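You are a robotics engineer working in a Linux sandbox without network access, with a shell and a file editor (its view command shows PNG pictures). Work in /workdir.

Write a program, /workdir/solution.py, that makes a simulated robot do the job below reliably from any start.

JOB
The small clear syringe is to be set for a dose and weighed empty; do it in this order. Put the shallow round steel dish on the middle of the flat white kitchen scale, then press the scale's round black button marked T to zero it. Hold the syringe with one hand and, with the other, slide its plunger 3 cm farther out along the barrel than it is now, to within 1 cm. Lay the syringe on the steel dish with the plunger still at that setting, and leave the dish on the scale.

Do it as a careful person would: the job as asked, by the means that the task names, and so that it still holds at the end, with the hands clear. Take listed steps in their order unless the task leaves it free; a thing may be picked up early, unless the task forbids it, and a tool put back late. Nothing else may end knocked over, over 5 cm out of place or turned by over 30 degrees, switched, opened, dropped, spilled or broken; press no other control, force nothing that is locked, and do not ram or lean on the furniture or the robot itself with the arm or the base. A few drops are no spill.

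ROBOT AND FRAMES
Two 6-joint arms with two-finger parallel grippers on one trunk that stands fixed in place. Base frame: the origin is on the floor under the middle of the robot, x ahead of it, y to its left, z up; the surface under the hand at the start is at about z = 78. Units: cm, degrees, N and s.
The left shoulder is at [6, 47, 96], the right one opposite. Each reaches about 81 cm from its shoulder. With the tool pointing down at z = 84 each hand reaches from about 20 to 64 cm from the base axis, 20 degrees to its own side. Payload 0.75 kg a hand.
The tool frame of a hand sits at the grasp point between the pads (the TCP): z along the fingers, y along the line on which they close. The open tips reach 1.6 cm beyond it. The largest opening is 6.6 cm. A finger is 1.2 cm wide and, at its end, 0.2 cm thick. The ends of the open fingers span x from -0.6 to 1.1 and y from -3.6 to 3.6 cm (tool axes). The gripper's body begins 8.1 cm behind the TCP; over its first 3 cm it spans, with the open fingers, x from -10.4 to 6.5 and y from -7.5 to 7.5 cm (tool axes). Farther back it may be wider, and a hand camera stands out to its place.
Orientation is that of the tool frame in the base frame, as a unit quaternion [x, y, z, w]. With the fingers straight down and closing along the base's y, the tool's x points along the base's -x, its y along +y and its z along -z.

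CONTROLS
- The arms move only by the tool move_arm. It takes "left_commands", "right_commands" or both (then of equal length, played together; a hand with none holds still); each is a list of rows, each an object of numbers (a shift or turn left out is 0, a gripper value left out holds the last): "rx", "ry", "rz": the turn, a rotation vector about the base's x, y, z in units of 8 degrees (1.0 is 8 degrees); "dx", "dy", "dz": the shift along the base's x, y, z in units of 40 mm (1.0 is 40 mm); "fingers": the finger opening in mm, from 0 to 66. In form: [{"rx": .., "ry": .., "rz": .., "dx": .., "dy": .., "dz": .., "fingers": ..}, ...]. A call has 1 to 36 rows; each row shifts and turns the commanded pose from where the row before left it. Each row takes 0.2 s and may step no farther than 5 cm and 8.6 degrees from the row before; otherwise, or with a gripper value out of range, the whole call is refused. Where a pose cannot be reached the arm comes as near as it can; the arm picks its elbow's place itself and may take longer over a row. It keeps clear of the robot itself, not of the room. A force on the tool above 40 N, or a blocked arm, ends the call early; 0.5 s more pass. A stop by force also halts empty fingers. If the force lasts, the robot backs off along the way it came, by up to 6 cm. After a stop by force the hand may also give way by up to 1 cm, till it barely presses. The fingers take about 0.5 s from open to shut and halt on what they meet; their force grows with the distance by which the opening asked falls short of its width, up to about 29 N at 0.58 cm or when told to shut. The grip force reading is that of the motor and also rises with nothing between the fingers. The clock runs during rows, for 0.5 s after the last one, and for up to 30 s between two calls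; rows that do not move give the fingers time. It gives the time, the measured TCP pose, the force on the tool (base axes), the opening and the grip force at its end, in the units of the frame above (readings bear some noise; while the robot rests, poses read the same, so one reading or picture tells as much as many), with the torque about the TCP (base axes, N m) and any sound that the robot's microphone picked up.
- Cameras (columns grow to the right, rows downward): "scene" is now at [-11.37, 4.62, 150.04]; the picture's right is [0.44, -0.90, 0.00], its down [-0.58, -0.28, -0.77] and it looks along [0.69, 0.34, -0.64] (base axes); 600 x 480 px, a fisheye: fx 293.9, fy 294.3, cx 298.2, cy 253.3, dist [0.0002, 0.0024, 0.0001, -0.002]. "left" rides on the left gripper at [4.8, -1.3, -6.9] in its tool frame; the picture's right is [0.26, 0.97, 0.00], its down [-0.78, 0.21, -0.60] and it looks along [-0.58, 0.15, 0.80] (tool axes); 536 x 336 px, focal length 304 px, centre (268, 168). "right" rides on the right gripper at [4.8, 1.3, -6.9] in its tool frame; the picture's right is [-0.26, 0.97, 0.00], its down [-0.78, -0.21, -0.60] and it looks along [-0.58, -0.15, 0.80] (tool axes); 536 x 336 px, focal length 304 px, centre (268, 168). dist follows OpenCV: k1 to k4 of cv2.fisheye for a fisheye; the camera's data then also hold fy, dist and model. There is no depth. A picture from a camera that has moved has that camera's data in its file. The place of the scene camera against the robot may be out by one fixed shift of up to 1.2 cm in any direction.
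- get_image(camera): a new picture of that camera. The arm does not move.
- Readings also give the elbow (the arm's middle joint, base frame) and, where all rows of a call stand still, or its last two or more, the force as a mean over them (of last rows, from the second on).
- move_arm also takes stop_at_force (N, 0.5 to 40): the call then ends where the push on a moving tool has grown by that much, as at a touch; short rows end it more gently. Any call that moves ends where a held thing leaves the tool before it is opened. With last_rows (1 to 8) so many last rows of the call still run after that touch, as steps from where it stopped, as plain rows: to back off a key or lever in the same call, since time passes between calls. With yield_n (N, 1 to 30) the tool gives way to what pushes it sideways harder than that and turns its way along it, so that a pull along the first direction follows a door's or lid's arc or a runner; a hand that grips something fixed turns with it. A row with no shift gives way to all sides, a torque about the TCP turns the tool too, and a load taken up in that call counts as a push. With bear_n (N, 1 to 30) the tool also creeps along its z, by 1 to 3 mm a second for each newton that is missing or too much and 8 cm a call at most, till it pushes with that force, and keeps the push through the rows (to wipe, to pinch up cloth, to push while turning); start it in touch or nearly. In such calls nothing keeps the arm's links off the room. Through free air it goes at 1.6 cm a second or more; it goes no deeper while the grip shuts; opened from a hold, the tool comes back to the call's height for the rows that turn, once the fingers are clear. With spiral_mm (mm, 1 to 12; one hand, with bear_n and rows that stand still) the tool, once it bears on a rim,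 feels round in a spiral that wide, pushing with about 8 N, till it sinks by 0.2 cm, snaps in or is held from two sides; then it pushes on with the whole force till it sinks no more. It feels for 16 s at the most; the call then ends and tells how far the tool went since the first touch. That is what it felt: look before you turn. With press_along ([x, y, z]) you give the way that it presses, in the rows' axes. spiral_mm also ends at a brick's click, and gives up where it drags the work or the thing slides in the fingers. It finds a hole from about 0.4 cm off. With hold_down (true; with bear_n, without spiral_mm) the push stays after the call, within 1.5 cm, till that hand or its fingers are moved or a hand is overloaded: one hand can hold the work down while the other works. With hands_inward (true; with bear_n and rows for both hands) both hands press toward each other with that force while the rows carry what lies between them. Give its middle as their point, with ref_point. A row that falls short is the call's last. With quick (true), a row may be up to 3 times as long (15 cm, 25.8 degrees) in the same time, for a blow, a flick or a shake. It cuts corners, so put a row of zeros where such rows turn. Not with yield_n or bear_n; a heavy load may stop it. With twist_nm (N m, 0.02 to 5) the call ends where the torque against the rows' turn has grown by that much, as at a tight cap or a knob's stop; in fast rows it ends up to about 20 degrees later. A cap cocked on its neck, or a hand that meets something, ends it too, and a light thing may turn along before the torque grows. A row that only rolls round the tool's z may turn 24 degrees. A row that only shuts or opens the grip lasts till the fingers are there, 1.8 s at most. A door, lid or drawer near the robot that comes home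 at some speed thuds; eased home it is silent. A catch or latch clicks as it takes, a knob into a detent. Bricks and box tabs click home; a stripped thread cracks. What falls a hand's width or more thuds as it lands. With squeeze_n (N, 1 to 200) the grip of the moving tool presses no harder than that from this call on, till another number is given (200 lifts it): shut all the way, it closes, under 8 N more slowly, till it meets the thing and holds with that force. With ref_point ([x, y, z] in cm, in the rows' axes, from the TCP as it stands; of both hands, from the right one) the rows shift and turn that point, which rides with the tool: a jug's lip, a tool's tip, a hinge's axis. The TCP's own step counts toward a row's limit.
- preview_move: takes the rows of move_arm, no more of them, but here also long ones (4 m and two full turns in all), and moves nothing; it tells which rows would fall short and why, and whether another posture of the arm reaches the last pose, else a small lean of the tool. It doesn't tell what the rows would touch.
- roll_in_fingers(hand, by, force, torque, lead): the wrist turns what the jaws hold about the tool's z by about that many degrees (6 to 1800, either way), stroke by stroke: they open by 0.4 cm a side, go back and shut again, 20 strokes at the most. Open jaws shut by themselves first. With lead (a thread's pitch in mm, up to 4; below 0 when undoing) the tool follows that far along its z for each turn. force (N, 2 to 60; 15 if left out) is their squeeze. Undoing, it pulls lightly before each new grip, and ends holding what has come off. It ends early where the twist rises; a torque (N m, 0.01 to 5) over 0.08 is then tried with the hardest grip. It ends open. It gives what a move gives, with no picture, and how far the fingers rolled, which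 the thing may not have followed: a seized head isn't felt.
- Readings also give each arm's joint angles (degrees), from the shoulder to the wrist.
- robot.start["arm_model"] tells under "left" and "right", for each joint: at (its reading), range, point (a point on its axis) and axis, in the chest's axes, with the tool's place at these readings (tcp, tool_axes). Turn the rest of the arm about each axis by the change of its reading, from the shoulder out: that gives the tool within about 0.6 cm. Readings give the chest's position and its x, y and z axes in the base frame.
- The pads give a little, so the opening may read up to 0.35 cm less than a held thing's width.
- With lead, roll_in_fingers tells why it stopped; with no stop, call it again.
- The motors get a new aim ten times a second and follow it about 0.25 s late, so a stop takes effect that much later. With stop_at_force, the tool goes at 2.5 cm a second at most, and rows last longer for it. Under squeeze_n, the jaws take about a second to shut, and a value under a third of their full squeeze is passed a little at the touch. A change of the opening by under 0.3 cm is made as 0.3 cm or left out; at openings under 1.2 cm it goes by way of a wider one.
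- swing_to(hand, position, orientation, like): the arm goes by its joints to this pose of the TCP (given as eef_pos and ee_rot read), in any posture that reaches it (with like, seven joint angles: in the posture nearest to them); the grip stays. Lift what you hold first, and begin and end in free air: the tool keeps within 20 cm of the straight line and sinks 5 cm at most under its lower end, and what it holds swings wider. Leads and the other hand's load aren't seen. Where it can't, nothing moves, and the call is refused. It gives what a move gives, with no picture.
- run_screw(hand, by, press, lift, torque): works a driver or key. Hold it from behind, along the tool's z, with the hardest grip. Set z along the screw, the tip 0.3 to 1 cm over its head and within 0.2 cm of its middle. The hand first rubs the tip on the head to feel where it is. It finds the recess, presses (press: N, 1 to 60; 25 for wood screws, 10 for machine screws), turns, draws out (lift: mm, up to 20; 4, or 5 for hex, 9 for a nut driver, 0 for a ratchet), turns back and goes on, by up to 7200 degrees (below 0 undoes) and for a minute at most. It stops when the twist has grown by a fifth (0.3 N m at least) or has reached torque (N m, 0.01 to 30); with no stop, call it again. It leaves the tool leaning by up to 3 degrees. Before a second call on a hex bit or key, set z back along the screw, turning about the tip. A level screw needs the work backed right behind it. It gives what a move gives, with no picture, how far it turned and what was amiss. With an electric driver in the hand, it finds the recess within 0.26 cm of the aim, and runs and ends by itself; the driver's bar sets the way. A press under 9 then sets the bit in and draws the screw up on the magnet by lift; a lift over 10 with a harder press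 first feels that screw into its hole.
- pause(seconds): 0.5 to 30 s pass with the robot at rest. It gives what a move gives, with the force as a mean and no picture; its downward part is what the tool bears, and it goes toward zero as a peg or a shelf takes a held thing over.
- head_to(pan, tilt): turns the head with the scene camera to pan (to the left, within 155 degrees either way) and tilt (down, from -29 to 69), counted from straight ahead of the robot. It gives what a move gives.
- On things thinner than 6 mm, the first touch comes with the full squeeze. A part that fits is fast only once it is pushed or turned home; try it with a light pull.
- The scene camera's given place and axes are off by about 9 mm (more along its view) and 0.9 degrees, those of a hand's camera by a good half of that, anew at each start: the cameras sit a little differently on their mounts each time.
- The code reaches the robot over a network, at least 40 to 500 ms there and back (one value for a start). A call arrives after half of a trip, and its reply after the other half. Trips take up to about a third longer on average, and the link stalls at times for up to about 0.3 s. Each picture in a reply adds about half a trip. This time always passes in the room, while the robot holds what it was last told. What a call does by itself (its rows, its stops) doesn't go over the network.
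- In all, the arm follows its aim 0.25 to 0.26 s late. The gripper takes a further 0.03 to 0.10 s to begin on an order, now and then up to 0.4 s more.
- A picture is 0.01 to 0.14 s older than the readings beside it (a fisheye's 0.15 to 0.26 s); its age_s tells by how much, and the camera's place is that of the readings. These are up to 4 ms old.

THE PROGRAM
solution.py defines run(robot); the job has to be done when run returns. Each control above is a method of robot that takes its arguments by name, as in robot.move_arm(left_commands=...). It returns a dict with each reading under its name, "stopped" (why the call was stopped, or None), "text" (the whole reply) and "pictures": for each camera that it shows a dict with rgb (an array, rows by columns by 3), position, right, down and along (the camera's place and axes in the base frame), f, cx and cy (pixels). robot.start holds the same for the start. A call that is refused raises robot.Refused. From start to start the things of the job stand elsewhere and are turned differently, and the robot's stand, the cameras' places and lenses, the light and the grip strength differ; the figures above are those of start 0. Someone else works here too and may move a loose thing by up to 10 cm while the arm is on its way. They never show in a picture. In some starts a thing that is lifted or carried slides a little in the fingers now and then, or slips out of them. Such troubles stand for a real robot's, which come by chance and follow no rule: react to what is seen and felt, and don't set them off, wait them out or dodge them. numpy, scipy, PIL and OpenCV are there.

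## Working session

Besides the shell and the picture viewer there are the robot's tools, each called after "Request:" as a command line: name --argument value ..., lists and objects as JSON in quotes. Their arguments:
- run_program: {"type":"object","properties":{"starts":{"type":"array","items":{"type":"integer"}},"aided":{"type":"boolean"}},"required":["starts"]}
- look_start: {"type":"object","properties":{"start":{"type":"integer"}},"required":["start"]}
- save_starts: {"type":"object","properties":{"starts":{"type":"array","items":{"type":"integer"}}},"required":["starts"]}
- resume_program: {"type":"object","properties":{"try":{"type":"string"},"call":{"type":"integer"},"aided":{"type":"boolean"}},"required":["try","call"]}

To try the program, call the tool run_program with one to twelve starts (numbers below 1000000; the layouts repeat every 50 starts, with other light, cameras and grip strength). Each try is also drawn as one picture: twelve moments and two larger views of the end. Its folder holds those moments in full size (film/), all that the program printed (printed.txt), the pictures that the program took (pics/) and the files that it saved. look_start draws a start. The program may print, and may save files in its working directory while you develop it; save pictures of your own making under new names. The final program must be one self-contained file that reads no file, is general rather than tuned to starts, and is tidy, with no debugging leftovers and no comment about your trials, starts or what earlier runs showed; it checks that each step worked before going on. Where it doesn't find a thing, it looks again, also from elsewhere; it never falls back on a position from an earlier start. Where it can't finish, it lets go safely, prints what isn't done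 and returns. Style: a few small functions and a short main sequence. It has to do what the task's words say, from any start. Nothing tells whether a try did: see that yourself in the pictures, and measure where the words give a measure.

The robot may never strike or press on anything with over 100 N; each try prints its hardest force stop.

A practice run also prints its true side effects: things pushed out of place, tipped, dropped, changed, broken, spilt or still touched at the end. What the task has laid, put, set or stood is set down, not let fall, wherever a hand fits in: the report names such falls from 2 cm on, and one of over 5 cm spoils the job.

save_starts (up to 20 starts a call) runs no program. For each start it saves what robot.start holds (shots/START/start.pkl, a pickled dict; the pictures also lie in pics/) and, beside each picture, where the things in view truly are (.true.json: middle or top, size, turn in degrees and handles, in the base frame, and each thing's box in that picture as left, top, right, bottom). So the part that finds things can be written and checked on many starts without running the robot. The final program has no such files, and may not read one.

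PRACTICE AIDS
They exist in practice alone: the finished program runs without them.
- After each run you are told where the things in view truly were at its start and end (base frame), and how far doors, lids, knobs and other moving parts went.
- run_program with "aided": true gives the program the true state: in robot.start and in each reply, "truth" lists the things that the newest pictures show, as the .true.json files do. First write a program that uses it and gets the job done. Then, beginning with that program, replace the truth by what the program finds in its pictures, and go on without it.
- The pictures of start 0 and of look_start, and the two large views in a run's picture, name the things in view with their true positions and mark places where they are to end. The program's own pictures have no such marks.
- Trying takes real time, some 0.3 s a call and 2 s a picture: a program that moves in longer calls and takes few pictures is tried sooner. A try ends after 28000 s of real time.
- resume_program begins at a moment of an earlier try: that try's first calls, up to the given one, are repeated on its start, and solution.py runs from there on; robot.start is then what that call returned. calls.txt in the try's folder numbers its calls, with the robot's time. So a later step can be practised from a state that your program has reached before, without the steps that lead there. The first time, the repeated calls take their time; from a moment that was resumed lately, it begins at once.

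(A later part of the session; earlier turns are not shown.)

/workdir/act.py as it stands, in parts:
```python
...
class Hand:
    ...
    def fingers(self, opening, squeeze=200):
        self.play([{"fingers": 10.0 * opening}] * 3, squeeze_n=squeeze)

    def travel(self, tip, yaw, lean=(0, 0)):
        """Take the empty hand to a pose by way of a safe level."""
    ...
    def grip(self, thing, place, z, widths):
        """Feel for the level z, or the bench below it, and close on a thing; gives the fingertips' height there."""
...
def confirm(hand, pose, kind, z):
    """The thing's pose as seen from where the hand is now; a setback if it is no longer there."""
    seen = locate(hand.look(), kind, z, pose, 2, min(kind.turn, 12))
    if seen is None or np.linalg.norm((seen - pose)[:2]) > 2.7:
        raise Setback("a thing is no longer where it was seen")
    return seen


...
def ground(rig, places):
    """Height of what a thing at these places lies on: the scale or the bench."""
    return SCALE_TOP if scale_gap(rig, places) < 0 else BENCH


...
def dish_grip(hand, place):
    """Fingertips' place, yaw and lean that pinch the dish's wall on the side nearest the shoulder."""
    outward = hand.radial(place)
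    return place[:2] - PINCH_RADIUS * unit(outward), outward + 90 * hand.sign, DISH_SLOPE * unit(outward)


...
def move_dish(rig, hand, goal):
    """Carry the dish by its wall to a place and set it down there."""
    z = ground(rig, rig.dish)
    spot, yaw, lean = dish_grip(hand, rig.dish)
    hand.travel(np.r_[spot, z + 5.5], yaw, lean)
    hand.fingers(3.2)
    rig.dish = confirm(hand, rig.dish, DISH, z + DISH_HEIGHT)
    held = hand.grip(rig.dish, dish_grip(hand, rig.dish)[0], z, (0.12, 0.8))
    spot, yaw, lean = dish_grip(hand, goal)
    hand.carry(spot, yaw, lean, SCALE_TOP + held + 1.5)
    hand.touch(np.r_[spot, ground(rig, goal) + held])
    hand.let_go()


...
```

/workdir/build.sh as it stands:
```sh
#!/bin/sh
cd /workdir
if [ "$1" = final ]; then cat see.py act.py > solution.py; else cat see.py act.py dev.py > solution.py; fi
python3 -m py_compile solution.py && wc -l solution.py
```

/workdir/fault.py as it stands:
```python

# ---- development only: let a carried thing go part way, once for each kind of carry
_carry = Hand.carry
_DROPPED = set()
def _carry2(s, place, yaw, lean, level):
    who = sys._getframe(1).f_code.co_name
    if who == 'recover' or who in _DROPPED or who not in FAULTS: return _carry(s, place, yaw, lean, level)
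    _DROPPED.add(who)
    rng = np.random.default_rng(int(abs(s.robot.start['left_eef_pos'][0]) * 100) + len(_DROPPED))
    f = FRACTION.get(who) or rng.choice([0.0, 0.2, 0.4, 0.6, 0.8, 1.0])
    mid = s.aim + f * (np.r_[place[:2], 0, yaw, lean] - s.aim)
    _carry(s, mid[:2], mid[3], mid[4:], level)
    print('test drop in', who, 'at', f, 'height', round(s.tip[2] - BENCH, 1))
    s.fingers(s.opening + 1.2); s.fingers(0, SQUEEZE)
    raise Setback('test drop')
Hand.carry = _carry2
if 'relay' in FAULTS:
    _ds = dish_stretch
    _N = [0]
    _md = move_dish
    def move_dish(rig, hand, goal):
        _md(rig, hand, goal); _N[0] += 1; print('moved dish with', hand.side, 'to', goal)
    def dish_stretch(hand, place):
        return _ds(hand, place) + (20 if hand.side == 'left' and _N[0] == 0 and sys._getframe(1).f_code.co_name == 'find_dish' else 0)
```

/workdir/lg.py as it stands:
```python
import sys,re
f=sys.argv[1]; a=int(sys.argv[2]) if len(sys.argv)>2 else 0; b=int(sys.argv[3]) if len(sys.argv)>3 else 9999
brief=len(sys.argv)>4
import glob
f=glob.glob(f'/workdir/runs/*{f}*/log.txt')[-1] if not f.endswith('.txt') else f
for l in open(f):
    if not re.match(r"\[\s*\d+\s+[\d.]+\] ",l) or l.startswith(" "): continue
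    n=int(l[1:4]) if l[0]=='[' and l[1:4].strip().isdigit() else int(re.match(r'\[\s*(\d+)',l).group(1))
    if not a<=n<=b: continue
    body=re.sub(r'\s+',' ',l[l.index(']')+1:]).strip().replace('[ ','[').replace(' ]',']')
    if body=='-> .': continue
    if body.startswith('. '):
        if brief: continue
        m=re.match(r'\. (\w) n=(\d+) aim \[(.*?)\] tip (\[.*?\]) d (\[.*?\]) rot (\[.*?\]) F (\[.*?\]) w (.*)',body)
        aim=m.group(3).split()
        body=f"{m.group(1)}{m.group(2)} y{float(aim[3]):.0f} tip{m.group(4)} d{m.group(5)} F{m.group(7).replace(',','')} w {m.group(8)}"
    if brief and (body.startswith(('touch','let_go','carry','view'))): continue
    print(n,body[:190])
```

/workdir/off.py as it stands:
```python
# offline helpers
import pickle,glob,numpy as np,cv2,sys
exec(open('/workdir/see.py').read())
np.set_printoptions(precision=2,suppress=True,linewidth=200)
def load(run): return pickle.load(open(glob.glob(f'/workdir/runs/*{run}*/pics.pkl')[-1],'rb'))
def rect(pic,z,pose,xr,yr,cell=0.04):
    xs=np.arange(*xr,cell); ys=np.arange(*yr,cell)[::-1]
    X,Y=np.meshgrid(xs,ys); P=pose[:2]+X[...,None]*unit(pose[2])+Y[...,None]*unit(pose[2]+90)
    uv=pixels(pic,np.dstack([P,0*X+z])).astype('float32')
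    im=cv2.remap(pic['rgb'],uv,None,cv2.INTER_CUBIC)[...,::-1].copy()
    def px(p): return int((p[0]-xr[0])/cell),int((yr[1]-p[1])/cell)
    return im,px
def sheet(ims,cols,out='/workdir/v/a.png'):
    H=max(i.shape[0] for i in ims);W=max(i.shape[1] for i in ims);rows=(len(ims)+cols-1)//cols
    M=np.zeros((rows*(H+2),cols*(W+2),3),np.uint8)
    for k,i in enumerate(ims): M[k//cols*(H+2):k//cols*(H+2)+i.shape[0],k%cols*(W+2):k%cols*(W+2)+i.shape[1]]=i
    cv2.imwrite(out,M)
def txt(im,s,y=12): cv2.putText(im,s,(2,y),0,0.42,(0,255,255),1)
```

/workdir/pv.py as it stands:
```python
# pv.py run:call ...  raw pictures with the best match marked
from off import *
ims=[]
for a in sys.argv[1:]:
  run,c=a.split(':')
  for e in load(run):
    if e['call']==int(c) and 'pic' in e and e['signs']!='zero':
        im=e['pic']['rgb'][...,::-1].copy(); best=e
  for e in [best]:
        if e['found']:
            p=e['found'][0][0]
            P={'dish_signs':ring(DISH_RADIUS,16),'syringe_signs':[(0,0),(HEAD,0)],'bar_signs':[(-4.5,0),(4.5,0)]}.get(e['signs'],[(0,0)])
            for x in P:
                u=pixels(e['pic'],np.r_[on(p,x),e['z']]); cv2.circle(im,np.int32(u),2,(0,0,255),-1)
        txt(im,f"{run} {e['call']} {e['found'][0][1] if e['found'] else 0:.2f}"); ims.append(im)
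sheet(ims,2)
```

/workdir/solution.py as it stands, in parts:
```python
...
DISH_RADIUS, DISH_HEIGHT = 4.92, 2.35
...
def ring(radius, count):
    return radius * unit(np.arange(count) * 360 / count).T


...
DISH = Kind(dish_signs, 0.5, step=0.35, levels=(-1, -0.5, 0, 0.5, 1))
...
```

```bash
cd /workdir; python3 lg.py 018_start77 18 135 | grep -v 'tare button' | cut -c1-190 | head -190
```

```text
20 matches scale_signs z=79.80 [([45.28, 17.03, 88.86], 0.94, 1.0), ([45.24, 17.06, -90.56], 0.66, 1.0), ([13.76, -8.32, -1.56], 0.55, 1.0), ([32.94, -8.59, -178.28], 0.54, 1.0)] 0.7s
20 view left [45.28 17.03 79.8] gap=24
21 l6 y-37 tip[34.41 21.85 101.07] d[-0.21 0.52 0.2] F[-10.4 11.4 -7.9] w 6.6 0.0
22 locate scale_signs z=79.80 r=8 [([45.01, 17.06, 89.01], 0.93, 0.89, 0.0), ([49.46, 17.25, 87.8], 0.52, 0.89, 0.0)] 0.2s
22 locate scale_signs z=79.80 r=1 [([45.01, 17.05, 89.01], 0.93, 0.89, 0.0)] 0.0s
22 truth kitchen scale [45.0, 17.0, 78.9] 180.0
22 find_dish .
23 l6 y0 tip[29.06 34.96 99.23] d[0.06 -0.04 0.23] F[11.6 -6.2 5.7] w 6.6 0.1
26 matches dish_signs z=80.35 [([33.21, -3.36, 0.0], 0.87, 1.0), ([27.6, -21.55, 0.0], 0.41, 1.0), ([39.31, 1.24, 0.0], 0.39, 1.0), ([27.29, -10.2, 0.0], 0.39, 1.0)] 0.2s
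26 view left [33.21 -3.36 80.35] gap=12
27 l12 y-62 tip[29.2 1.46 90.73] d[-0.04 0.67 -0.15] F[-10.6 22.8 -4.8] w 6.6 0.1
28 locate dish_signs z=80.35 r=8 [([33.87, -3.24, 0.0], 0.73, 1.0, -0.5), ([31.01, -2.6, 0.0], 0.4, 0.93, 1.0)] 0.6s
28 locate dish_signs z=80.35 r=1 [([33.85, -3.25, 0.0], 0.73, 1.0, -0.5)] 0.2s
28 -> left
28 truth screw dish [33.2, -3.4, 79.2] -14.0
28 move_dish . left [44.98 15.45]
29 l18 y29 tip[31.42 0.67 86.64] d[-0.39 0.25 -1.36] F[9.3 -19.1 -1.6] w 6.6 0.1
30 l2 y29 tip[31.65 0.61 84.1] d[-0.17 0.19 0.6] F[2.8 -5.0 7.0] w 6.6 0.0
31 l3 y29 tip[31.59 0.56 83.96] d[-0.22 0.13 0.46] F[-0.8 -0.8 5.2] w 3.19 0.3
31 confirm left [33.85 -3.25 0.] dish_signs 80.35
32 locate dish_signs z=80.35 r=2 [([33.43, -3.06, 0.0], 0.83, 0.52, -0.5), ([31.74, -4.44, 0.0], 0.62, 0.44, 0.0)] 0.3s
32 -> [33.43 -3.06 0.]
32 truth screw dish [33.2, -3.4, 79.2] -14.0
32 truth syringe [39.7, -16.1, 78.8] 9.0
32 truth syringe plunger [43.1, -15.6, 78.9] None
32 grip left [33.43 -3.06 0.] [31.41 0.63] 78.00 (0.12, 0.80)
32 touch left [31.41 0.63 78.68]
33 l2 y29 tip[31.58 0.6 82.89] d[-0.06 0.11 0.59] F[4.6 -5.3 5.7] w 3.19 0.1
34 l2 y29 tip[31.52 0.74 81.64] d[0.04 0.22 0.54] F[3.2 -4.5 6.4] w 3.19 0.0
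35 l2 y29 tip[31.37 0.6 80.48] d[-0. 0.19 0.58] F[3.4 -4.2 5.7] w 3.19 0.0
36 l1 y29 tip[31.34 0.59 80.01] d[-0.08 0.16 0.6] F[3.1 -4.8 6.3] w 3.19 0.1
37 l2 y29 tip[31.32 0.63 79.65] d[-0.13 0.18 0.5] F[1.6 -3.4 6.0] w 3.19 0.1
38 l2 y29 tip[31.31 0.64 79.41] d[-0.18 0.2 0.51] F[1.3 -2.2 5.5] w 3.19 0.1
39 l2 y29 tip[31.31 0.64 79.08] d[-0.22 0.21 0.43] F[-0.6 0.6 4.8] w 3.19 0.1
40 l2 y29 tip[31.33 0.65 78.84] d[-0.24 0.22 0.44] F[0.0 -0.4 5.3] w 3.19 0.1
41 l2 y29 tip[31.34 0.62 78.6] d[-0.27 0.2 0.45] F[0.3 -0.5 5.8] w 3.19 0.0
42 l2 y29 tip[31.32 0.66 78.27] d[-0.31 0.24 0.37] F[-1.4 1.7 5.4] w 3.19 0.0
43 l2 y29 tip[31.33 0.64 78.2] d[-0.34 0.24 0.55] F[-2.1 2.5 7.3] w 3.21 0.7
44 l2 y29 tip[31.34 0.63 78.21] d[-0.36 0.23 0.8] F[-3.5 4.4 10.9] w 3.23 0.8
45 l2 y29 tip[31.32 0.64 78.19] d[-0.38 0.24 0.09] F[-3.4 5.0 3.2] w 3.19 0.1
45 -> 78.21
46 l3 y29 tip[31.3 0.8 78.14] d[-0.41 0.4 0.03] F[-2.1 4.9 2.4] w 0.04 0.0
46 SETBACK the left hand didn't close on the thing
46 SETBACK the left hand didn't close on the thing
46 SETBACK the left hand didn't close on the thing
46 SETBACK the left hand didn't close on the thing
46 recover .
46 let_go left
47 l3 y29 tip[31.31 0.78 78.14] d[-0.39 0.38 0.03] F[-3.7 4.8 2.0] w 2.23 0.1
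48 l6 y29 tip[31.14 1.1 84.2] d[-0.56 0.7 -1.91] F[-2.4 3.7 -8.6] w 2.23 0.1
49 l3 y29 tip[31.16 1.11 84.31] d[-0.54 0.71 -1.8] F[-2.3 2.8 -9.3] w 6.55 0.1
49 tare .
49 place_dish . 1.30
49 find_scale .
49 view left [45.01 17.05 79.8] gap=24
50 l1 y29 tip[31.24 0.95 87.12] d[-0.47 0.55 -1.88] F[-2.0 2.1 -8.7] w 6.55 0.0
51 l14 y-38 tip[34.13 21.43 100.08] d[-0.23 0.05 -0.79] F[-1.8 1.5 -9.3] w 6.55 0.1
52 locate scale_signs z=79.80 r=8 [([45.07, 17.35, 88.64], 0.94, 0.87, 0.0), ([41.56, 15.65, 66.28], 0.53, 0.87, 0.0)] 0.2s
52 locate scale_signs z=79.80 r=1 [([45.05, 17.36, 88.59], 0.94, 0.87, 0.0)] 0.0s
52 truth kitchen scale [45.0, 17.0, 78.9] 180.0
52 find_dish .
52 view left [33.43 -3.06 80.35] gap=12
53 l8 y-61 tip[29.24 1.55 90.82] d[-0.19 0.48 -0.06] F[-10.5 22.7 -4.4] w 6.55 0.1
54 locate dish_signs z=80.35 r=8 [([32.49, -8.68, 0.0], 0.74, 0.8, 0.0), ([29.65, -7.41, 0.0], 0.4, 0.68, 1.0)] 0.6s
54 view left [32.49 -8.68 80.35] gap=12
55 l2 y-65 tip[28.03 -2.83 90.22] d[-0.25 0.54 -0.03] F[-9.8 23.4 -3.1] w 6.55 0.0
56 locate dish_signs z=80.35 r=8 [([32.59, -8.73, 0.0], 0.73, 1.0, 0.0), ([30.4, -8.71, 0.0], 0.48, 0.91, 1.0)] 0.6s
56 locate dish_signs z=80.35 r=1 [([32.59, -8.73, 0.0], 0.72, 1.0, 0.0)] 0.2s
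56 -> left
56 truth screw dish [32.1, -9.3, 79.2] -12.0
56 move_dish . left [45.01 15.76]
57 l17 y26 tip[30.42 -4.54 86.15] d[-0.36 0.39 -1.85] F[5.2 -10.6 -4.5] w 6.55 0.0
58 l2 y26 tip[30.66 -4.87 84.04] d[-0.13 0.07 0.54] F[2.6 -4.9 5.0] w 6.55 0.0
59 l3 y26 tip[30.67 -4.75 83.8] d[-0.12 0.18 0.3] F[1.8 -1.0 4.3] w 3.15 0.1
59 confirm left [32.59 -8.73 0.] dish_signs 80.35
60 locate dish_signs z=80.35 r=2 [([32.46, -8.88, 0.0], 0.85, 0.53, -0.5), ([34.56, -6.12, 0.0], 0.45, 0.63, 0.0)] 0.3s
60 -> [32.46 -8.88 0.]
60 truth screw dish [32.1, -9.3, 79.2] -12.0
60 truth syringe [39.7, -16.1, 78.8] 9.0
60 truth syringe plunger [43.1, -15.6, 78.9] None
60 grip left [32.46 -8.88 0.] [30.66 -5.08] 78.00 (0.12, 0.80)
60 touch left [30.66 -5.08 78.67]
61 l2 y26 tip[30.68 -4.8 82.47] d[-0.11 0.46 0.17] F[-2.5 4.9 4.5] w 3.15 0.1
62 l2 y26 tip[30.6 -4.89 81.19] d[-0.17 0.65 0.09] F[-5.3 11.5 4.0] w 3.15 0.1
63 l2 y26 tip[30.61 -5.02 79.85] d[-0.22 0.72 -0.05] F[-6.0 14.3 3.4] w 3.15 0.0
64 l2 y26 tip[30.61 -5.12 79.69] d[-0.24 0.65 0.04] F[-4.6 10.9 4.2] w 3.15 0.1
65 l2 y26 tip[30.61 -5.17 79.6] d[-0.26 0.59 0.2] F[-3.1 7.1 4.9] w 3.15 0.0
66 l2 y26 tip[30.66 -5.26 79.42] d[-0.24 0.46 0.27] F[-1.7 3.5 6.0] w 3.15 0.1
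67 l2 y26 tip[30.65 -5.21 79.14] d[-0.25 0.5 0.24] F[-2.6 5.4 4.9] w 3.15 0.1
68 l2 y26 tip[30.68 -5.25 78.89] d[-0.23 0.41 0.24] F[-3.2 6.5 4.3] w 3.15 0.1
69 l2 y26 tip[30.72 -5.33 78.85] d[-0.18 0.27 0.45] F[-0.4 -2.2 5.5] w 3.15 0.0
70 l2 y26 tip[30.7 -5.34 78.63] d[-0.18 0.16 0.48] F[2.4 -5.1 5.5] w 3.15 0.1
71 l2 y26 tip[30.66 -5.22 78.34] d[-0.2 0.18 0.44] F[2.8 -7.1 5.5] w 3.15 0.1
72 l2 y26 tip[30.65 -5.19 78.19] d[-0.22 0.16 0.54] F[1.6 -5.5 5.4] w 3.15 0.2
73 l2 y26 tip[30.64 -5.19 78.1] d[-0.23 0.12 0.7] F[1.3 -4.9 9.1] w 3.17 0.5
74 l2 y26 tip[30.63 -5.18 78.09] d[-0.24 0.13 0.09] F[3.5 -10.2 3.2] w 3.13 0.0
74 -> 78.10
75 l3 y26 tip[30.64 -5. 78.03] d[-0.23 0.3 0.03] F[-3.6 5.1 0.5] w 0.43 19.8
75 -> 0.59
75 carry left [37.39 8.91] 40.99 [14.73 -16.93] 81.89
76 l4 y26 tip[30.25 -4.26 79.76] d[-0.62 1.05 -2.11] F[0.7 -1.5 -8.8] w 0.34 18.1
77 l3 y26 tip[30.24 -4.27 81.5] d[-0.63 1.04 -2.5] F[-1.2 2.6 -10.0] w 0.34 17.5
78 l1 y26 tip[30.26 -4.28 81.86] d[-0.61 1.03 -2.54] F[-2.4 4.4 -9.7] w 0.34 17.0
79 l11 y41 tip[36.87 9.39 83.39] d[-0.51 0.48 -1.01] F[11.6 -14.7 -4.5] w 0.34 18.0
80 l3 y41 tip[36.87 9.43 83.42] d[-0.51 0.52 -0.98] F[5.1 -8.1 -6.3] w 1.54 0.2
81 l3 y41 tip[37.02 9.44 83.48] d[-0.37 0.53 -0.91] F[12.0 -13.1 -3.5] w 0.0 8.0
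81 SETBACK test drop
81 SETBACK test drop
81 SETBACK test drop
81 recover .
81 let_go left
82 l3 y41 tip[37.01 9.46 83.49] d[-0.37 0.55 -0.9] F[8.0 -12.7 -4.4] w 2.21 0.1
83 l6 y41 tip[36.87 9.55 90.84] d[-0.52 0.64 -1.56] F[-2.7 3.2 -9.2] w 2.21 0.0
84 l3 y41 tip[36.96 9.49 91.15] d[-0.43 0.58 -1.25] F[0.9 -0.4 -6.7] w 6.6 0.1
84 tare .
84 place_dish . 1.30
84 find_scale .
84 view left [45.05 17.36 79.8] gap=24
85 l16 y-37 tip[34.17 21.68 99.9] d[-0.21 0.05 -0.97] F[-1.5 -0.2 -10.5] w 6.6 0.1
86 locate scale_signs z=79.80 r=8 [([45.3, 17.14, 89.12], 0.98, 0.88, 0.0), ([45.28, 13.86, -89.74], 0.61, 0.82, 0.0)] 0.2s
86 locate scale_signs z=79.80 r=1 [([45.32, 17.14, 89.13], 0.98, 0.88, 0.0)] 0.0s
86 truth kitchen scale [45.0, 17.0, 78.9] 180.0
86 find_dish .
86 view left [39.81 6.18 80.35] gap=12
87 l6 y-50 tip[34.85 10.24 91.24] d[-0.25 0.76 0.35] F[-10.8 15.6 -2.4] w 6.6 0.0
88 locate dish_signs z=80.35 r=8 [([39.58, 4.14, 0.0], 0.44, 0.97, -1.0), ([39.53, 6.99, 0.0], 0.35, 1.0, 0.0)] 0.5s
88 locate dish_signs z=80.35 r=1 NONE [([39.58, 4.14, 0.0], 0.44, 0.97, -1.0)] 0.2s
89 l10 y0 tip[29.05 34.65 99.27] d[0.05 -0.35 0.27] F[10.2 -6.9 2.9] w 6.6 0.1
92 matches dish_signs z=80.35 [([39.58, 4.05, 0.0], 0.65, 1.0), ([36.61, -3.6, 0.0], 0.49, 1.0), ([27.33, -21.52, 0.0], 0.39, 1.0), ([48.87, 10.22, 0.0], 0.36, 1.0)] 0.2s
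92 view left [39.58 4.05 80.35] gap=12
93 l10 y-52 tip[34.82 7.99 91.06] d[-0.14 0.52 0.18] F[-11.9 17.4 -4.8] w 6.6 0.0
94 locate dish_signs z=80.35 r=8 [([39.66, 4.2, 0.0], 0.5, 1.0, -1.0), ([39.72, 6.52, 0.0], 0.36, 1.0, -1.0)] 0.5s
94 locate dish_signs z=80.35 r=1 NONE [([39.66, 4.2, 0.0], 0.5, 1.0, -1.0)] 0.2s
94 view left [36.61 -3.6 80.35] gap=12
95 l3 y-59 tip[32.25 1.01 90.95] d[-0.19 0.66 0.07] F[-14.4 24.4 -5.5] w 6.6 0.0
96 locate dish_signs z=80.35 r=8 [([40.56, 4.11, 0.0], 0.69, 0.86, -1.0), ([38.07, 5.08, 0.0], 0.5, 0.77, 0.5)] 0.6s
96 view left [40.56 4.11 80.35] gap=12
97 l3 y-51 tip[35.5 7.65 89.57] d[-0.4 0.18 -1.31] F[13.7 -19.5 0.2] w 6.6 0.1
98 locate dish_signs z=80.35 r=8 [([39.58, 4.28, 0.0], 0.5, 1.0, -1.0), ([39.23, 7.19, 0.0], 0.39, 0.91, 0.5)] 0.5s
98 locate dish_signs z=80.35 r=1 NONE [([39.6, 4.3, 0.0], 0.5, 1.0, -1.0)] 0.2s
99 l10 y0 tip[29.08 34.61 99.21] d[0.08 -0.39 0.21] F[11.3 -7.7 2.4] w 6.6 0.0
99 view right [27.33 -21.52 80.35] gap=12
100 r8 y50 tip[22.45 -24.79 91.7] d[-0.05 -0.06 0.84] F[1.1 0.2 6.4] w 6.6 0.1
101 locate dish_signs z=80.35 r=8 [([27.85, -21.55, 0.0], 0.45, 1.0, -1.0), ([36.94, -21.05, 0.0], 0.41, 0.74, 0.0)] 0.5s
101 locate dish_signs z=80.35 r=1 NONE [([27.84, -21.55, 0.0], 0.45, 1.0, -1.0)] 0.2s
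102 r8 y0 tip[28.89 -35.02 98.6] d[-0.11 -0.02 -0.4] F[2.3 1.7 -8.8] w 6.6 0.1
102 view left [48.87 10.22 82.15] gap=12
103 l10 y-41 tip[43.23 13.25 92.85] d[-0.43 0.58 0.17] F[-16.9 16.3 -5.8] w 6.6 0.1
104 locate dish_signs z=82.15 r=8 NONE [([49.56, 11.45, 0.0], 0.34, 1.0, -1.0), ([46.75, 10.22, 0.0], 0.31, 0.95, 1.0)] 0.6s
105 l10 y0 tip[29.02 34.73 99.42] d[0.02 -0.27 0.42] F[10.5 -6.7 3.4] w 6.6 0.0
108 matches dish_signs z=80.35 [([39.57, 4.04, 0.0], 0.64, 1.0), ([36.19, -4.15, 0.0], 0.52, 1.0), ([48.76, 10.23, 0.0], 0.4, 1.0), ([27.22, -21.61, 0.0], 0.4, 1.0)] 0.2s
108 view left [39.57 4.04 80.35] gap=12
109 l10 y-52 tip[34.93 8.12 91.03] d[-0.03 0.65 0.15] F[-12.4 17.8 -3.7] w 6.6 0.1
110 locate dish_signs z=80.35 r=8 [([39.66, 4.15, 0.0], 0.49, 1.0, -1.0), ([39.55, 6.36, 0.0], 0.36, 1.0, -1.0)] 0.5s
110 locate dish_signs z=80.35 r=1 NONE [([39.66, 4.15, 0.0], 0.49, 1.0, -1.0)] 0.2s
110 view left [36.19 -4.15 80.35] gap=12
111 l3 y-59 tip[32.13 0.24 90.87] d[0.08 0.39 -0.01] F[-13.6 26.0 -5.5] w 6.6 0.0
112 locate dish_signs z=80.35 r=8 [([40.34, 4.06, 0.0], 0.7, 0.86, -0.5), ([42.97, -2.2, 0.0], 0.25, 0.7, 0.5)] 0.6s
112 view left [40.34 4.06 80.35] gap=12
113 l3 y-51 tip[35.46 7.46 89.66] d[-0.23 0.03 -1.22] F[14.1 -19.2 0.4] w 6.6 0.0
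114 locate dish_signs z=80.35 r=8 [([40.08, 3.35, 0.0], 0.49, 1.0, -1.0), ([37.9, 4.57, 0.0], 0.37, 0.95, 0.5)] 0.5s
114 locate dish_signs z=80.35 r=1 [([39.53, 4.29, 0.0], 0.5, 1.0, -1.0)] 0.2s
114 -> left
114 truth screw dish [39.0, 4.4, 80.4] -8.0
114 move_dish . left [45.29 15.54]
115 l18 y38 tip[36.49 7.81 86.91] d[-0.44 0.22 -1.09] F[11.3 -15.5 -1.8] w 6.6 0.1
116 l2 y38 tip[36.78 7.79 84.13] d[-0.16 0.2 0.63] F[2.1 -4.8 5.9] w 6.6 0.0
117 l3 y38 tip[36.78 7.82 84.01] d[-0.16 0.23 0.51] F[3.3 -4.5 5.7] w 3.19 0.1
117 confirm left [39.53 4.29 0.] dish_signs 80.35
118 locate dish_signs z=80.35 r=2 [([40.19, 4.28, 0.0], 0.66, 0.55, -1.0), ([37.94, 5.75, 0.0], 0.45, 0.5, 0.0)] 0.3s
118 -> [40.19 4.28 0.]
118 truth screw dish [39.0, 4.4, 80.4] -8.0
118 truth syringe [39.7, -16.1, 78.8] 9.0
118 truth syringe plunger [43.1, -15.6, 78.9] None
118 grip left [40.19 4.28 0.] [37.56 7.56] 78.00 (0.12, 0.80)
118 touch left [37.56 7.56 78.68]
119 l2 y38 tip[37.08 8.05 82.47] d[-0.64 0.71 0.17] F[-10.6 11.9 2.7] w 3.19 0.0
120 l2 y38 tip[37.62 7.55 81.28] d[-0.58 0.69 0.18] F[-10.9 11.9 3.3] w 3.19 0.0
121 l2 y38 tip[37.83 7.25 80.69] d[-0.31 0.38 0.79] F[-3.5 3.4 6.5] w 3.21 0.2
122 l1 y38 tip[37.95 7.12 80.69] d[0.08 -0.06 1.5] F[3.7 -4.4 17.8] w 3.21 0.6
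123 l2 y38 tip[38. 7.01 80.72] d[0.12 -0.17 1.78] F[1.6 -1.0 16.0] w 3.21 0.3
124 l5 y38 tip[37.74 7.34 80.67] d[-0.13 0.16 0.05] F[2.5 -3.8 -1.3] w 3.13 0.0
124 SETBACK the left hand met nothing at the height it expected
124 SETBACK the left hand met nothing at the height it expected
124 SETBACK the left hand met nothing at the height it expected
124 SETBACK the left hand met nothing at the height it expected
124 SETBACK the left hand met nothing at the height it expected
124 recover .
124 let_go left
125 l6 y38 tip[37.3 7.81 86.89] d[-0.58 0.62 -1.73] F[-3.1 2.1 -8.8] w 3.19 0.0
```

```bash
cd /workdir; python3 lg.py 018_start77 125 175 | grep -v 'tare button' | grep -v 'truth syringe' | cut -c1-170 | uniq | head -120; python3 pv.py 018_start77:94 018_start77:118
```

```text
125 l6 y38 tip[37.3 7.81 86.89] d[-0.58 0.62 -1.73] F[-3.1 2.1 -8.8] w 3.19 0.0
126 l3 y38 tip[37.31 7.8 87.08] d[-0.56 0.61 -1.54] F[0.7 -1.2 -7.1] w 6.6 0.0
126 tare .
126 place_dish . 1.30
126 find_scale .
126 view left [45.32 17.14 79.8] gap=24
127 l16 y-37 tip[34.38 21.4 100.01] d[-0.26 -0.01 -0.86] F[-2.5 0.7 -8.4] w 6.6 0.1
128 locate scale_signs z=79.80 r=8 [([45.3, 17.3, 89.83], 0.98, 0.87, 0.0), ([48.99, 17.15, 88.18], 0.57, 0.87, 0.0)] 0.1s
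128 locate scale_signs z=79.80 r=1 [([45.3, 17.29, 89.89], 0.98, 0.87, 0.0)] 0.0s
128 truth kitchen scale [44.8, 17.1, 78.9] -179.0
128 find_dish .
128 view left [40.19 4.28 80.35] gap=12
129 l6 y-51 tip[35.23 8.21 91.14] d[-0.3 0.55 0.26] F[-11.6 17.4 -2.9] w 6.6 0.1
130 locate dish_signs z=80.35 r=8 [([39.71, 4.09, 0.0], 0.5, 1.0, -1.0), ([39.67, 6.43, 0.0], 0.35, 1.0, -1.0)] 0.4s
130 locate dish_signs z=80.35 r=1 [([39.71, 4.09, 0.0], 0.5, 1.0, -1.0)] 0.1s
130 -> left
130 truth screw dish [39.1, 4.3, 80.4] -9.0
130 move_dish . left [45.3 15.69]
131 l18 y38 tip[36.67 7.69 86.94] d[-0.44 0.3 -1.06] F[10.8 -14.0 -2.2] w 6.6 0.0
132 l2 y38 tip[36.97 7.48 84.18] d[-0.15 0.08 0.68] F[2.8 -5.5 6.0] w 6.6 0.0
133 l3 y38 tip[36.97 7.49 84.07] d[-0.14 0.1 0.57] F[1.0 -3.5 6.8] w 3.19 0.0
133 confirm left [39.71 4.09 0.] dish_signs 80.35
134 locate dish_signs z=80.35 r=2 [([40.48, 4.28, 0.0], 0.7, 0.56, -1.0), ([38.26, 5.57, 0.0], 0.49, 0.52, -0.5)] 0.2s
134 -> [40.48 4.28 0.]
134 truth screw dish [39.1, 4.3, 80.4] -9.0
134 grip left [40.48 4.28 0.] [37.84 7.55] 78.00 (0.12, 0.80)
134 touch left [37.84 7.55 78.69]
135 l2 y38 tip[37.5 7.92 82.58] d[-0.49 0.47 0.28] F[-7.3 6.4 4.6] w 3.19 0.0
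136 l2 y38 tip[37.76 7.74 81.29] d[-0.57 0.67 0.19] F[-10.4 11.4 4.3] w 3.19 0.0
137 l2 y38 tip[38.02 7.44 80.66] d[-0.39 0.56 0.76] F[-10.6 13.1 9.9] w 3.21 0.4
138 l1 y38 tip[38.28 7.12 80.69] d[0.04 0.14 1.47] F[-2.9 4.8 16.1] w 3.21 0.4
138 SETBACK the left hand didn't get to its place
138 recover .
138 let_go left
139 l6 y38 tip[37.72 7.79 85.57] d[-0.51 0.8 -1.65] F[-2.5 3.0 -8.8] w 3.19 0.0
140 l3 y38 tip[37.76 7.77 85.63] d[-0.48 0.79 -1.59] F[-2.1 3.8 -8.7] w 6.6 0.0
140 tare .
140 place_dish . 1.30
140 find_scale .
140 view left [45.3 17.29 79.8] gap=24
141 l1 y38 tip[37.79 7.72 87.23] d[-0.45 0.74 -1.77] F[-2.5 1.6 -9.2] w 6.6 0.1
142 l16 y-37 tip[34.34 21.67 100.11] d[-0.27 0.14 -0.76] F[-2.5 0.8 -9.3] w 6.6 0.0
143 locate scale_signs z=79.80 r=8 [([45.12, 17.31, 89.33], 0.98, 0.87, 0.0), ([44.97, 14.08, -88.91], 0.6, 0.83, 0.0)] 0.2s
143 locate scale_signs z=79.80 r=1 [([45.12, 17.31, 89.33], 0.98, 0.87, 0.0)] 0.0s
143 truth kitchen scale [44.8, 17.1, 78.9] -179.0
143 find_dish .
143 view left [40.48 4.28 80.35] gap=12
144 l6 y-51 tip[35.44 8.3 91.15] d[-0.37 0.67 0.27] F[-11.9 16.2 -3.1] w 6.6 0.1
145 locate dish_signs z=80.35 r=8 [([40.2, 3.0, 0.0], 0.49, 1.0, -1.0), ([38.31, 4.56, 0.0], 0.39, 0.95, 0.5)] 0.4s
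145 locate dish_signs z=80.35 r=1 NONE [([40.2, 3.0, 0.0], 0.49, 1.0, -1.0)] 0.1s
146 l10 y0 tip[29.08 34.62 99.42] d[0.08 -0.38 0.42] F[10.6 -7.7 2.9] w 6.6 0.0
149 matches dish_signs z=80.35 [([39.62, 3.92, 0.0], 0.64, 1.0), ([36.62, -3.7, 0.0], 0.48, 1.0), ([27.37, -21.62, 0.0], 0.45, 1.0), ([48.73, 10.42, 0.0], 0.37, 1.0)] 0.1
149 view left [39.62 3.92 80.35] gap=12
150 l10 y-52 tip[34.99 8.01 91.12] d[-0.02 0.66 0.24] F[-11.6 17.6 -3.5] w 6.6 0.1
151 locate dish_signs z=80.35 r=8 [([39.71, 4.08, 0.0], 0.5, 1.0, -1.0), ([39.83, 6.1, 0.0], 0.37, 1.0, -1.0)] 0.5s
151 locate dish_signs z=80.35 r=1 NONE [([39.71, 4.08, 0.0], 0.5, 1.0, -1.0)] 0.2s
151 view left [36.62 -3.7 80.35] gap=12
152 l3 y-59 tip[32.4 0.88 90.89] d[-0.05 0.63 0.01] F[-13.0 25.7 -5.4] w 6.6 0.0
153 locate dish_signs z=80.35 r=8 [([40.63, 3.97, 0.0], 0.7, 0.87, -1.0), ([38.66, 4.58, 0.0], 0.48, 0.82, -0.5)] 0.5s
153 view left [40.63 3.97 80.35] gap=12
154 l3 y-51 tip[35.68 7.37 89.62] d[-0.28 0.04 -1.26] F[15.3 -21.1 1.4] w 6.6 0.0
155 locate dish_signs z=80.35 r=8 [([39.57, 4.14, 0.0], 0.51, 1.0, -1.0), ([41.65, 3.66, 0.0], 0.38, 0.98, -1.0)] 0.5s
155 locate dish_signs z=80.35 r=1 [([39.57, 4.14, 0.0], 0.51, 1.0, -1.0)] 0.1s
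155 -> left
155 truth screw dish [39.1, 4.3, 80.4] -9.0
155 move_dish . left [45.11 15.71]
156 l18 y38 tip[36.56 7.72 87.] d[-0.42 0.27 -1.] F[11.4 -15.7 -2.2] w 6.6 0.1
157 l2 y38 tip[36.88 7.59 84.38] d[-0.1 0.14 0.88] F[3.5 -3.8 5.8] w 6.6 0.1
158 l3 y38 tip[36.78 7.64 84.13] d[-0.2 0.19 0.63] F[3.3 -4.4 6.3] w 3.19 0.1
158 confirm left [39.57 4.14 0.] dish_signs 80.35
159 locate dish_signs z=80.35 r=2 [([40.18, 4.17, 0.0], 0.67, 0.56, -1.0), ([37.99, 4.85, 0.0], 0.5, 0.51, -0.5)] 0.2s
159 -> [40.18 4.17 0.]
159 truth screw dish [39.1, 4.3, 80.4] -9.0
159 grip left [40.18 4.17 0.] [37.56 7.45] 78.00 (0.12, 0.80)
159 touch left [37.56 7.45 78.68]
160 l2 y38 tip[37.22 7.86 82.52] d[-0.54 0.6 0.22] F[-10.4 11.6 3.3] w 3.19 0.0
161 l2 y38 tip[37.51 7.47 81.28] d[-0.59 0.61 0.18] F[-9.6 12.0 3.8] w 3.19 0.0
162 l2 y38 tip[37.73 7.26 80.67] d[-0.41 0.41 0.77] F[-8.5 11.2 8.7] w 3.21 1.0
163 l1 y38 tip[37.96 6.94 80.71] d[-0. -0.1 1.5] F[0.6 -1.8 13.4] w 3.21 0.1
164 l1 y38 tip[37.94 6.99 80.68] d[0.38 -0.56 2.2] F[6.4 -8.2 17.6] w 3.12 0.0
165 l2 y38 tip[37.96 6.97 80.69] d[0.4 -0.58 2.46] F[0.9 -1.4 20.9] w 3.15 0.1
166 l6 y38 tip[37.48 7.6 80.66] d[-0.08 0.05 0.07] F[6.2 -8.0 -0.8] w 3.13 0.0
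166 SETBACK the left hand met nothing at the height it expected
166 recover .
166 let_go left
167 l6 y38 tip[37. 8.23 87.04] d[-0.56 0.68 -1.55] F[-2.8 3.5 -10.2] w 3.19 0.0
168 l3 y38 tip[37.01 8.23 87.23] d[-0.55 0.68 -1.36] F[-2.7 2.3 -7.5] w 6.6 0.1
168 tare .
168 place_dish . 1.30
168 find_scale .
168 view left [45.12 17.31 79.8] gap=24
169 l16 y-37 tip[34.2 21.59 100.11] d[-0.25 0.01 -0.76] F[-2.8 1.2 -8.4] w 6.6 0.0
170 locate scale_signs z=79.80 r=8 [([45.01, 17.37, 90.05], 0.98, 0.87, 0.0), ([44.82, 14.32, -89.6], 0.59, 0.83, 0.0)] 0.2s
170 locate scale_signs z=79.80 r=1 [([45.06, 17.42, 90.5], 0.98, 0.87, 0.0)] 0.0s
170 truth kitchen scale [44.7, 17.2, 78.9] -178.0
170 find_dish .
170 view left [40.18 4.17 80.35] gap=12
171 l6 y-51 tip[35.38 8.14 91.13] d[-0.15 0.59 0.25] F[-11.7 17.1 -2.8] w 6.6 0.0
172 locate dish_signs z=80.35 r=8 [([39.71, 4.05, 0.0], 0.51, 1.0, -1.0), ([41.84, 3.22, 0.0], 0.35, 1.0, -1.0)] 0.5s
172 locate dish_signs z=80.35 r=1 [([39.71, 4.06, 0.0], 0.51, 1.0, -1.0)] 0.2s
172 -> left
172 truth screw dish [39.1, 4.2, 80.3] -9.0
172 move_dish . left [45.08 15.82]
173 l18 y38 tip[36.81 7.7 87.03] d[-0.31 0.34 -0.97] F[12.1 -14.7 -2.7] w 6.6 0.0
174 l2 y38 tip[37.07 7.48 84.27] d[-0.05 0.12 0.77] F[3.5 -3.7 7.4] w 6.6 0.1
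175 l3 y38 tip[37.07 7.55 84.12] d[-0.05 0.19 0.62] F[4.6 -4.3 6.0] w 3.19 0.0
175 confirm left [39.71 4.06 0.] dish_signs 80.35
```

View /workdir/v/a.png

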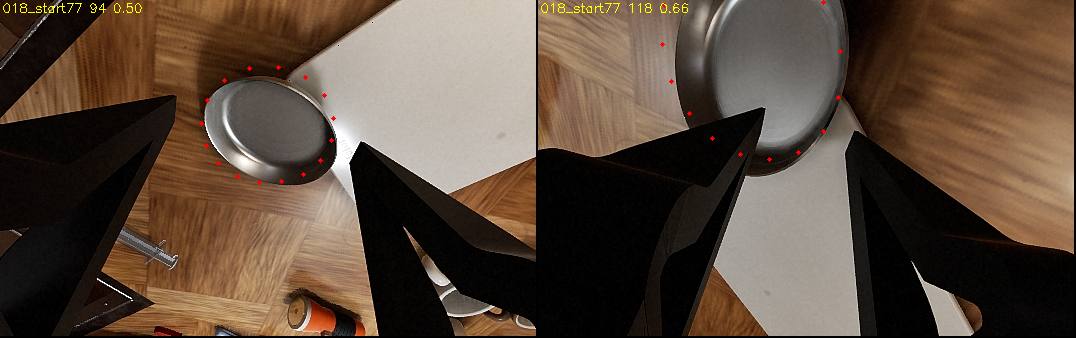

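```bash
cd /workdir; python3 - <<'E'
a=open('act.py').read()
old=a[a.index('    z = ground(rig, rig.dish)\n    spot, yaw, lean = dish_grip(hand, rig.dish)'):a.index('    held = hand.grip(rig.dish')]
new='''    z = ground(rig, rig.dish[:2] + ring(4, 12))    # it may lean on the scale's edge
    spot, yaw, lean = dish_grip(hand, rig.dish)
    hand.travel(np.r_[spot, z + 5.5], yaw, lean)
    hand.fingers(3.2)
    rig.dish = confirm(hand, rig.dish, DISH, ground(rig, rig.dish) + DISH_HEIGHT)
'''
a=a.replace(old,new)
open('act.py','w').write(a)
E
cat > early.py <<'E'

def weigh_syringe(rig): pass
E
./build.sh; (echo "FAULTS=('move_dish',); FRACTION={'move_dish':0.6}"; cat fault.py early.py) >> solution.py
```

```text
1007 solution.py
```

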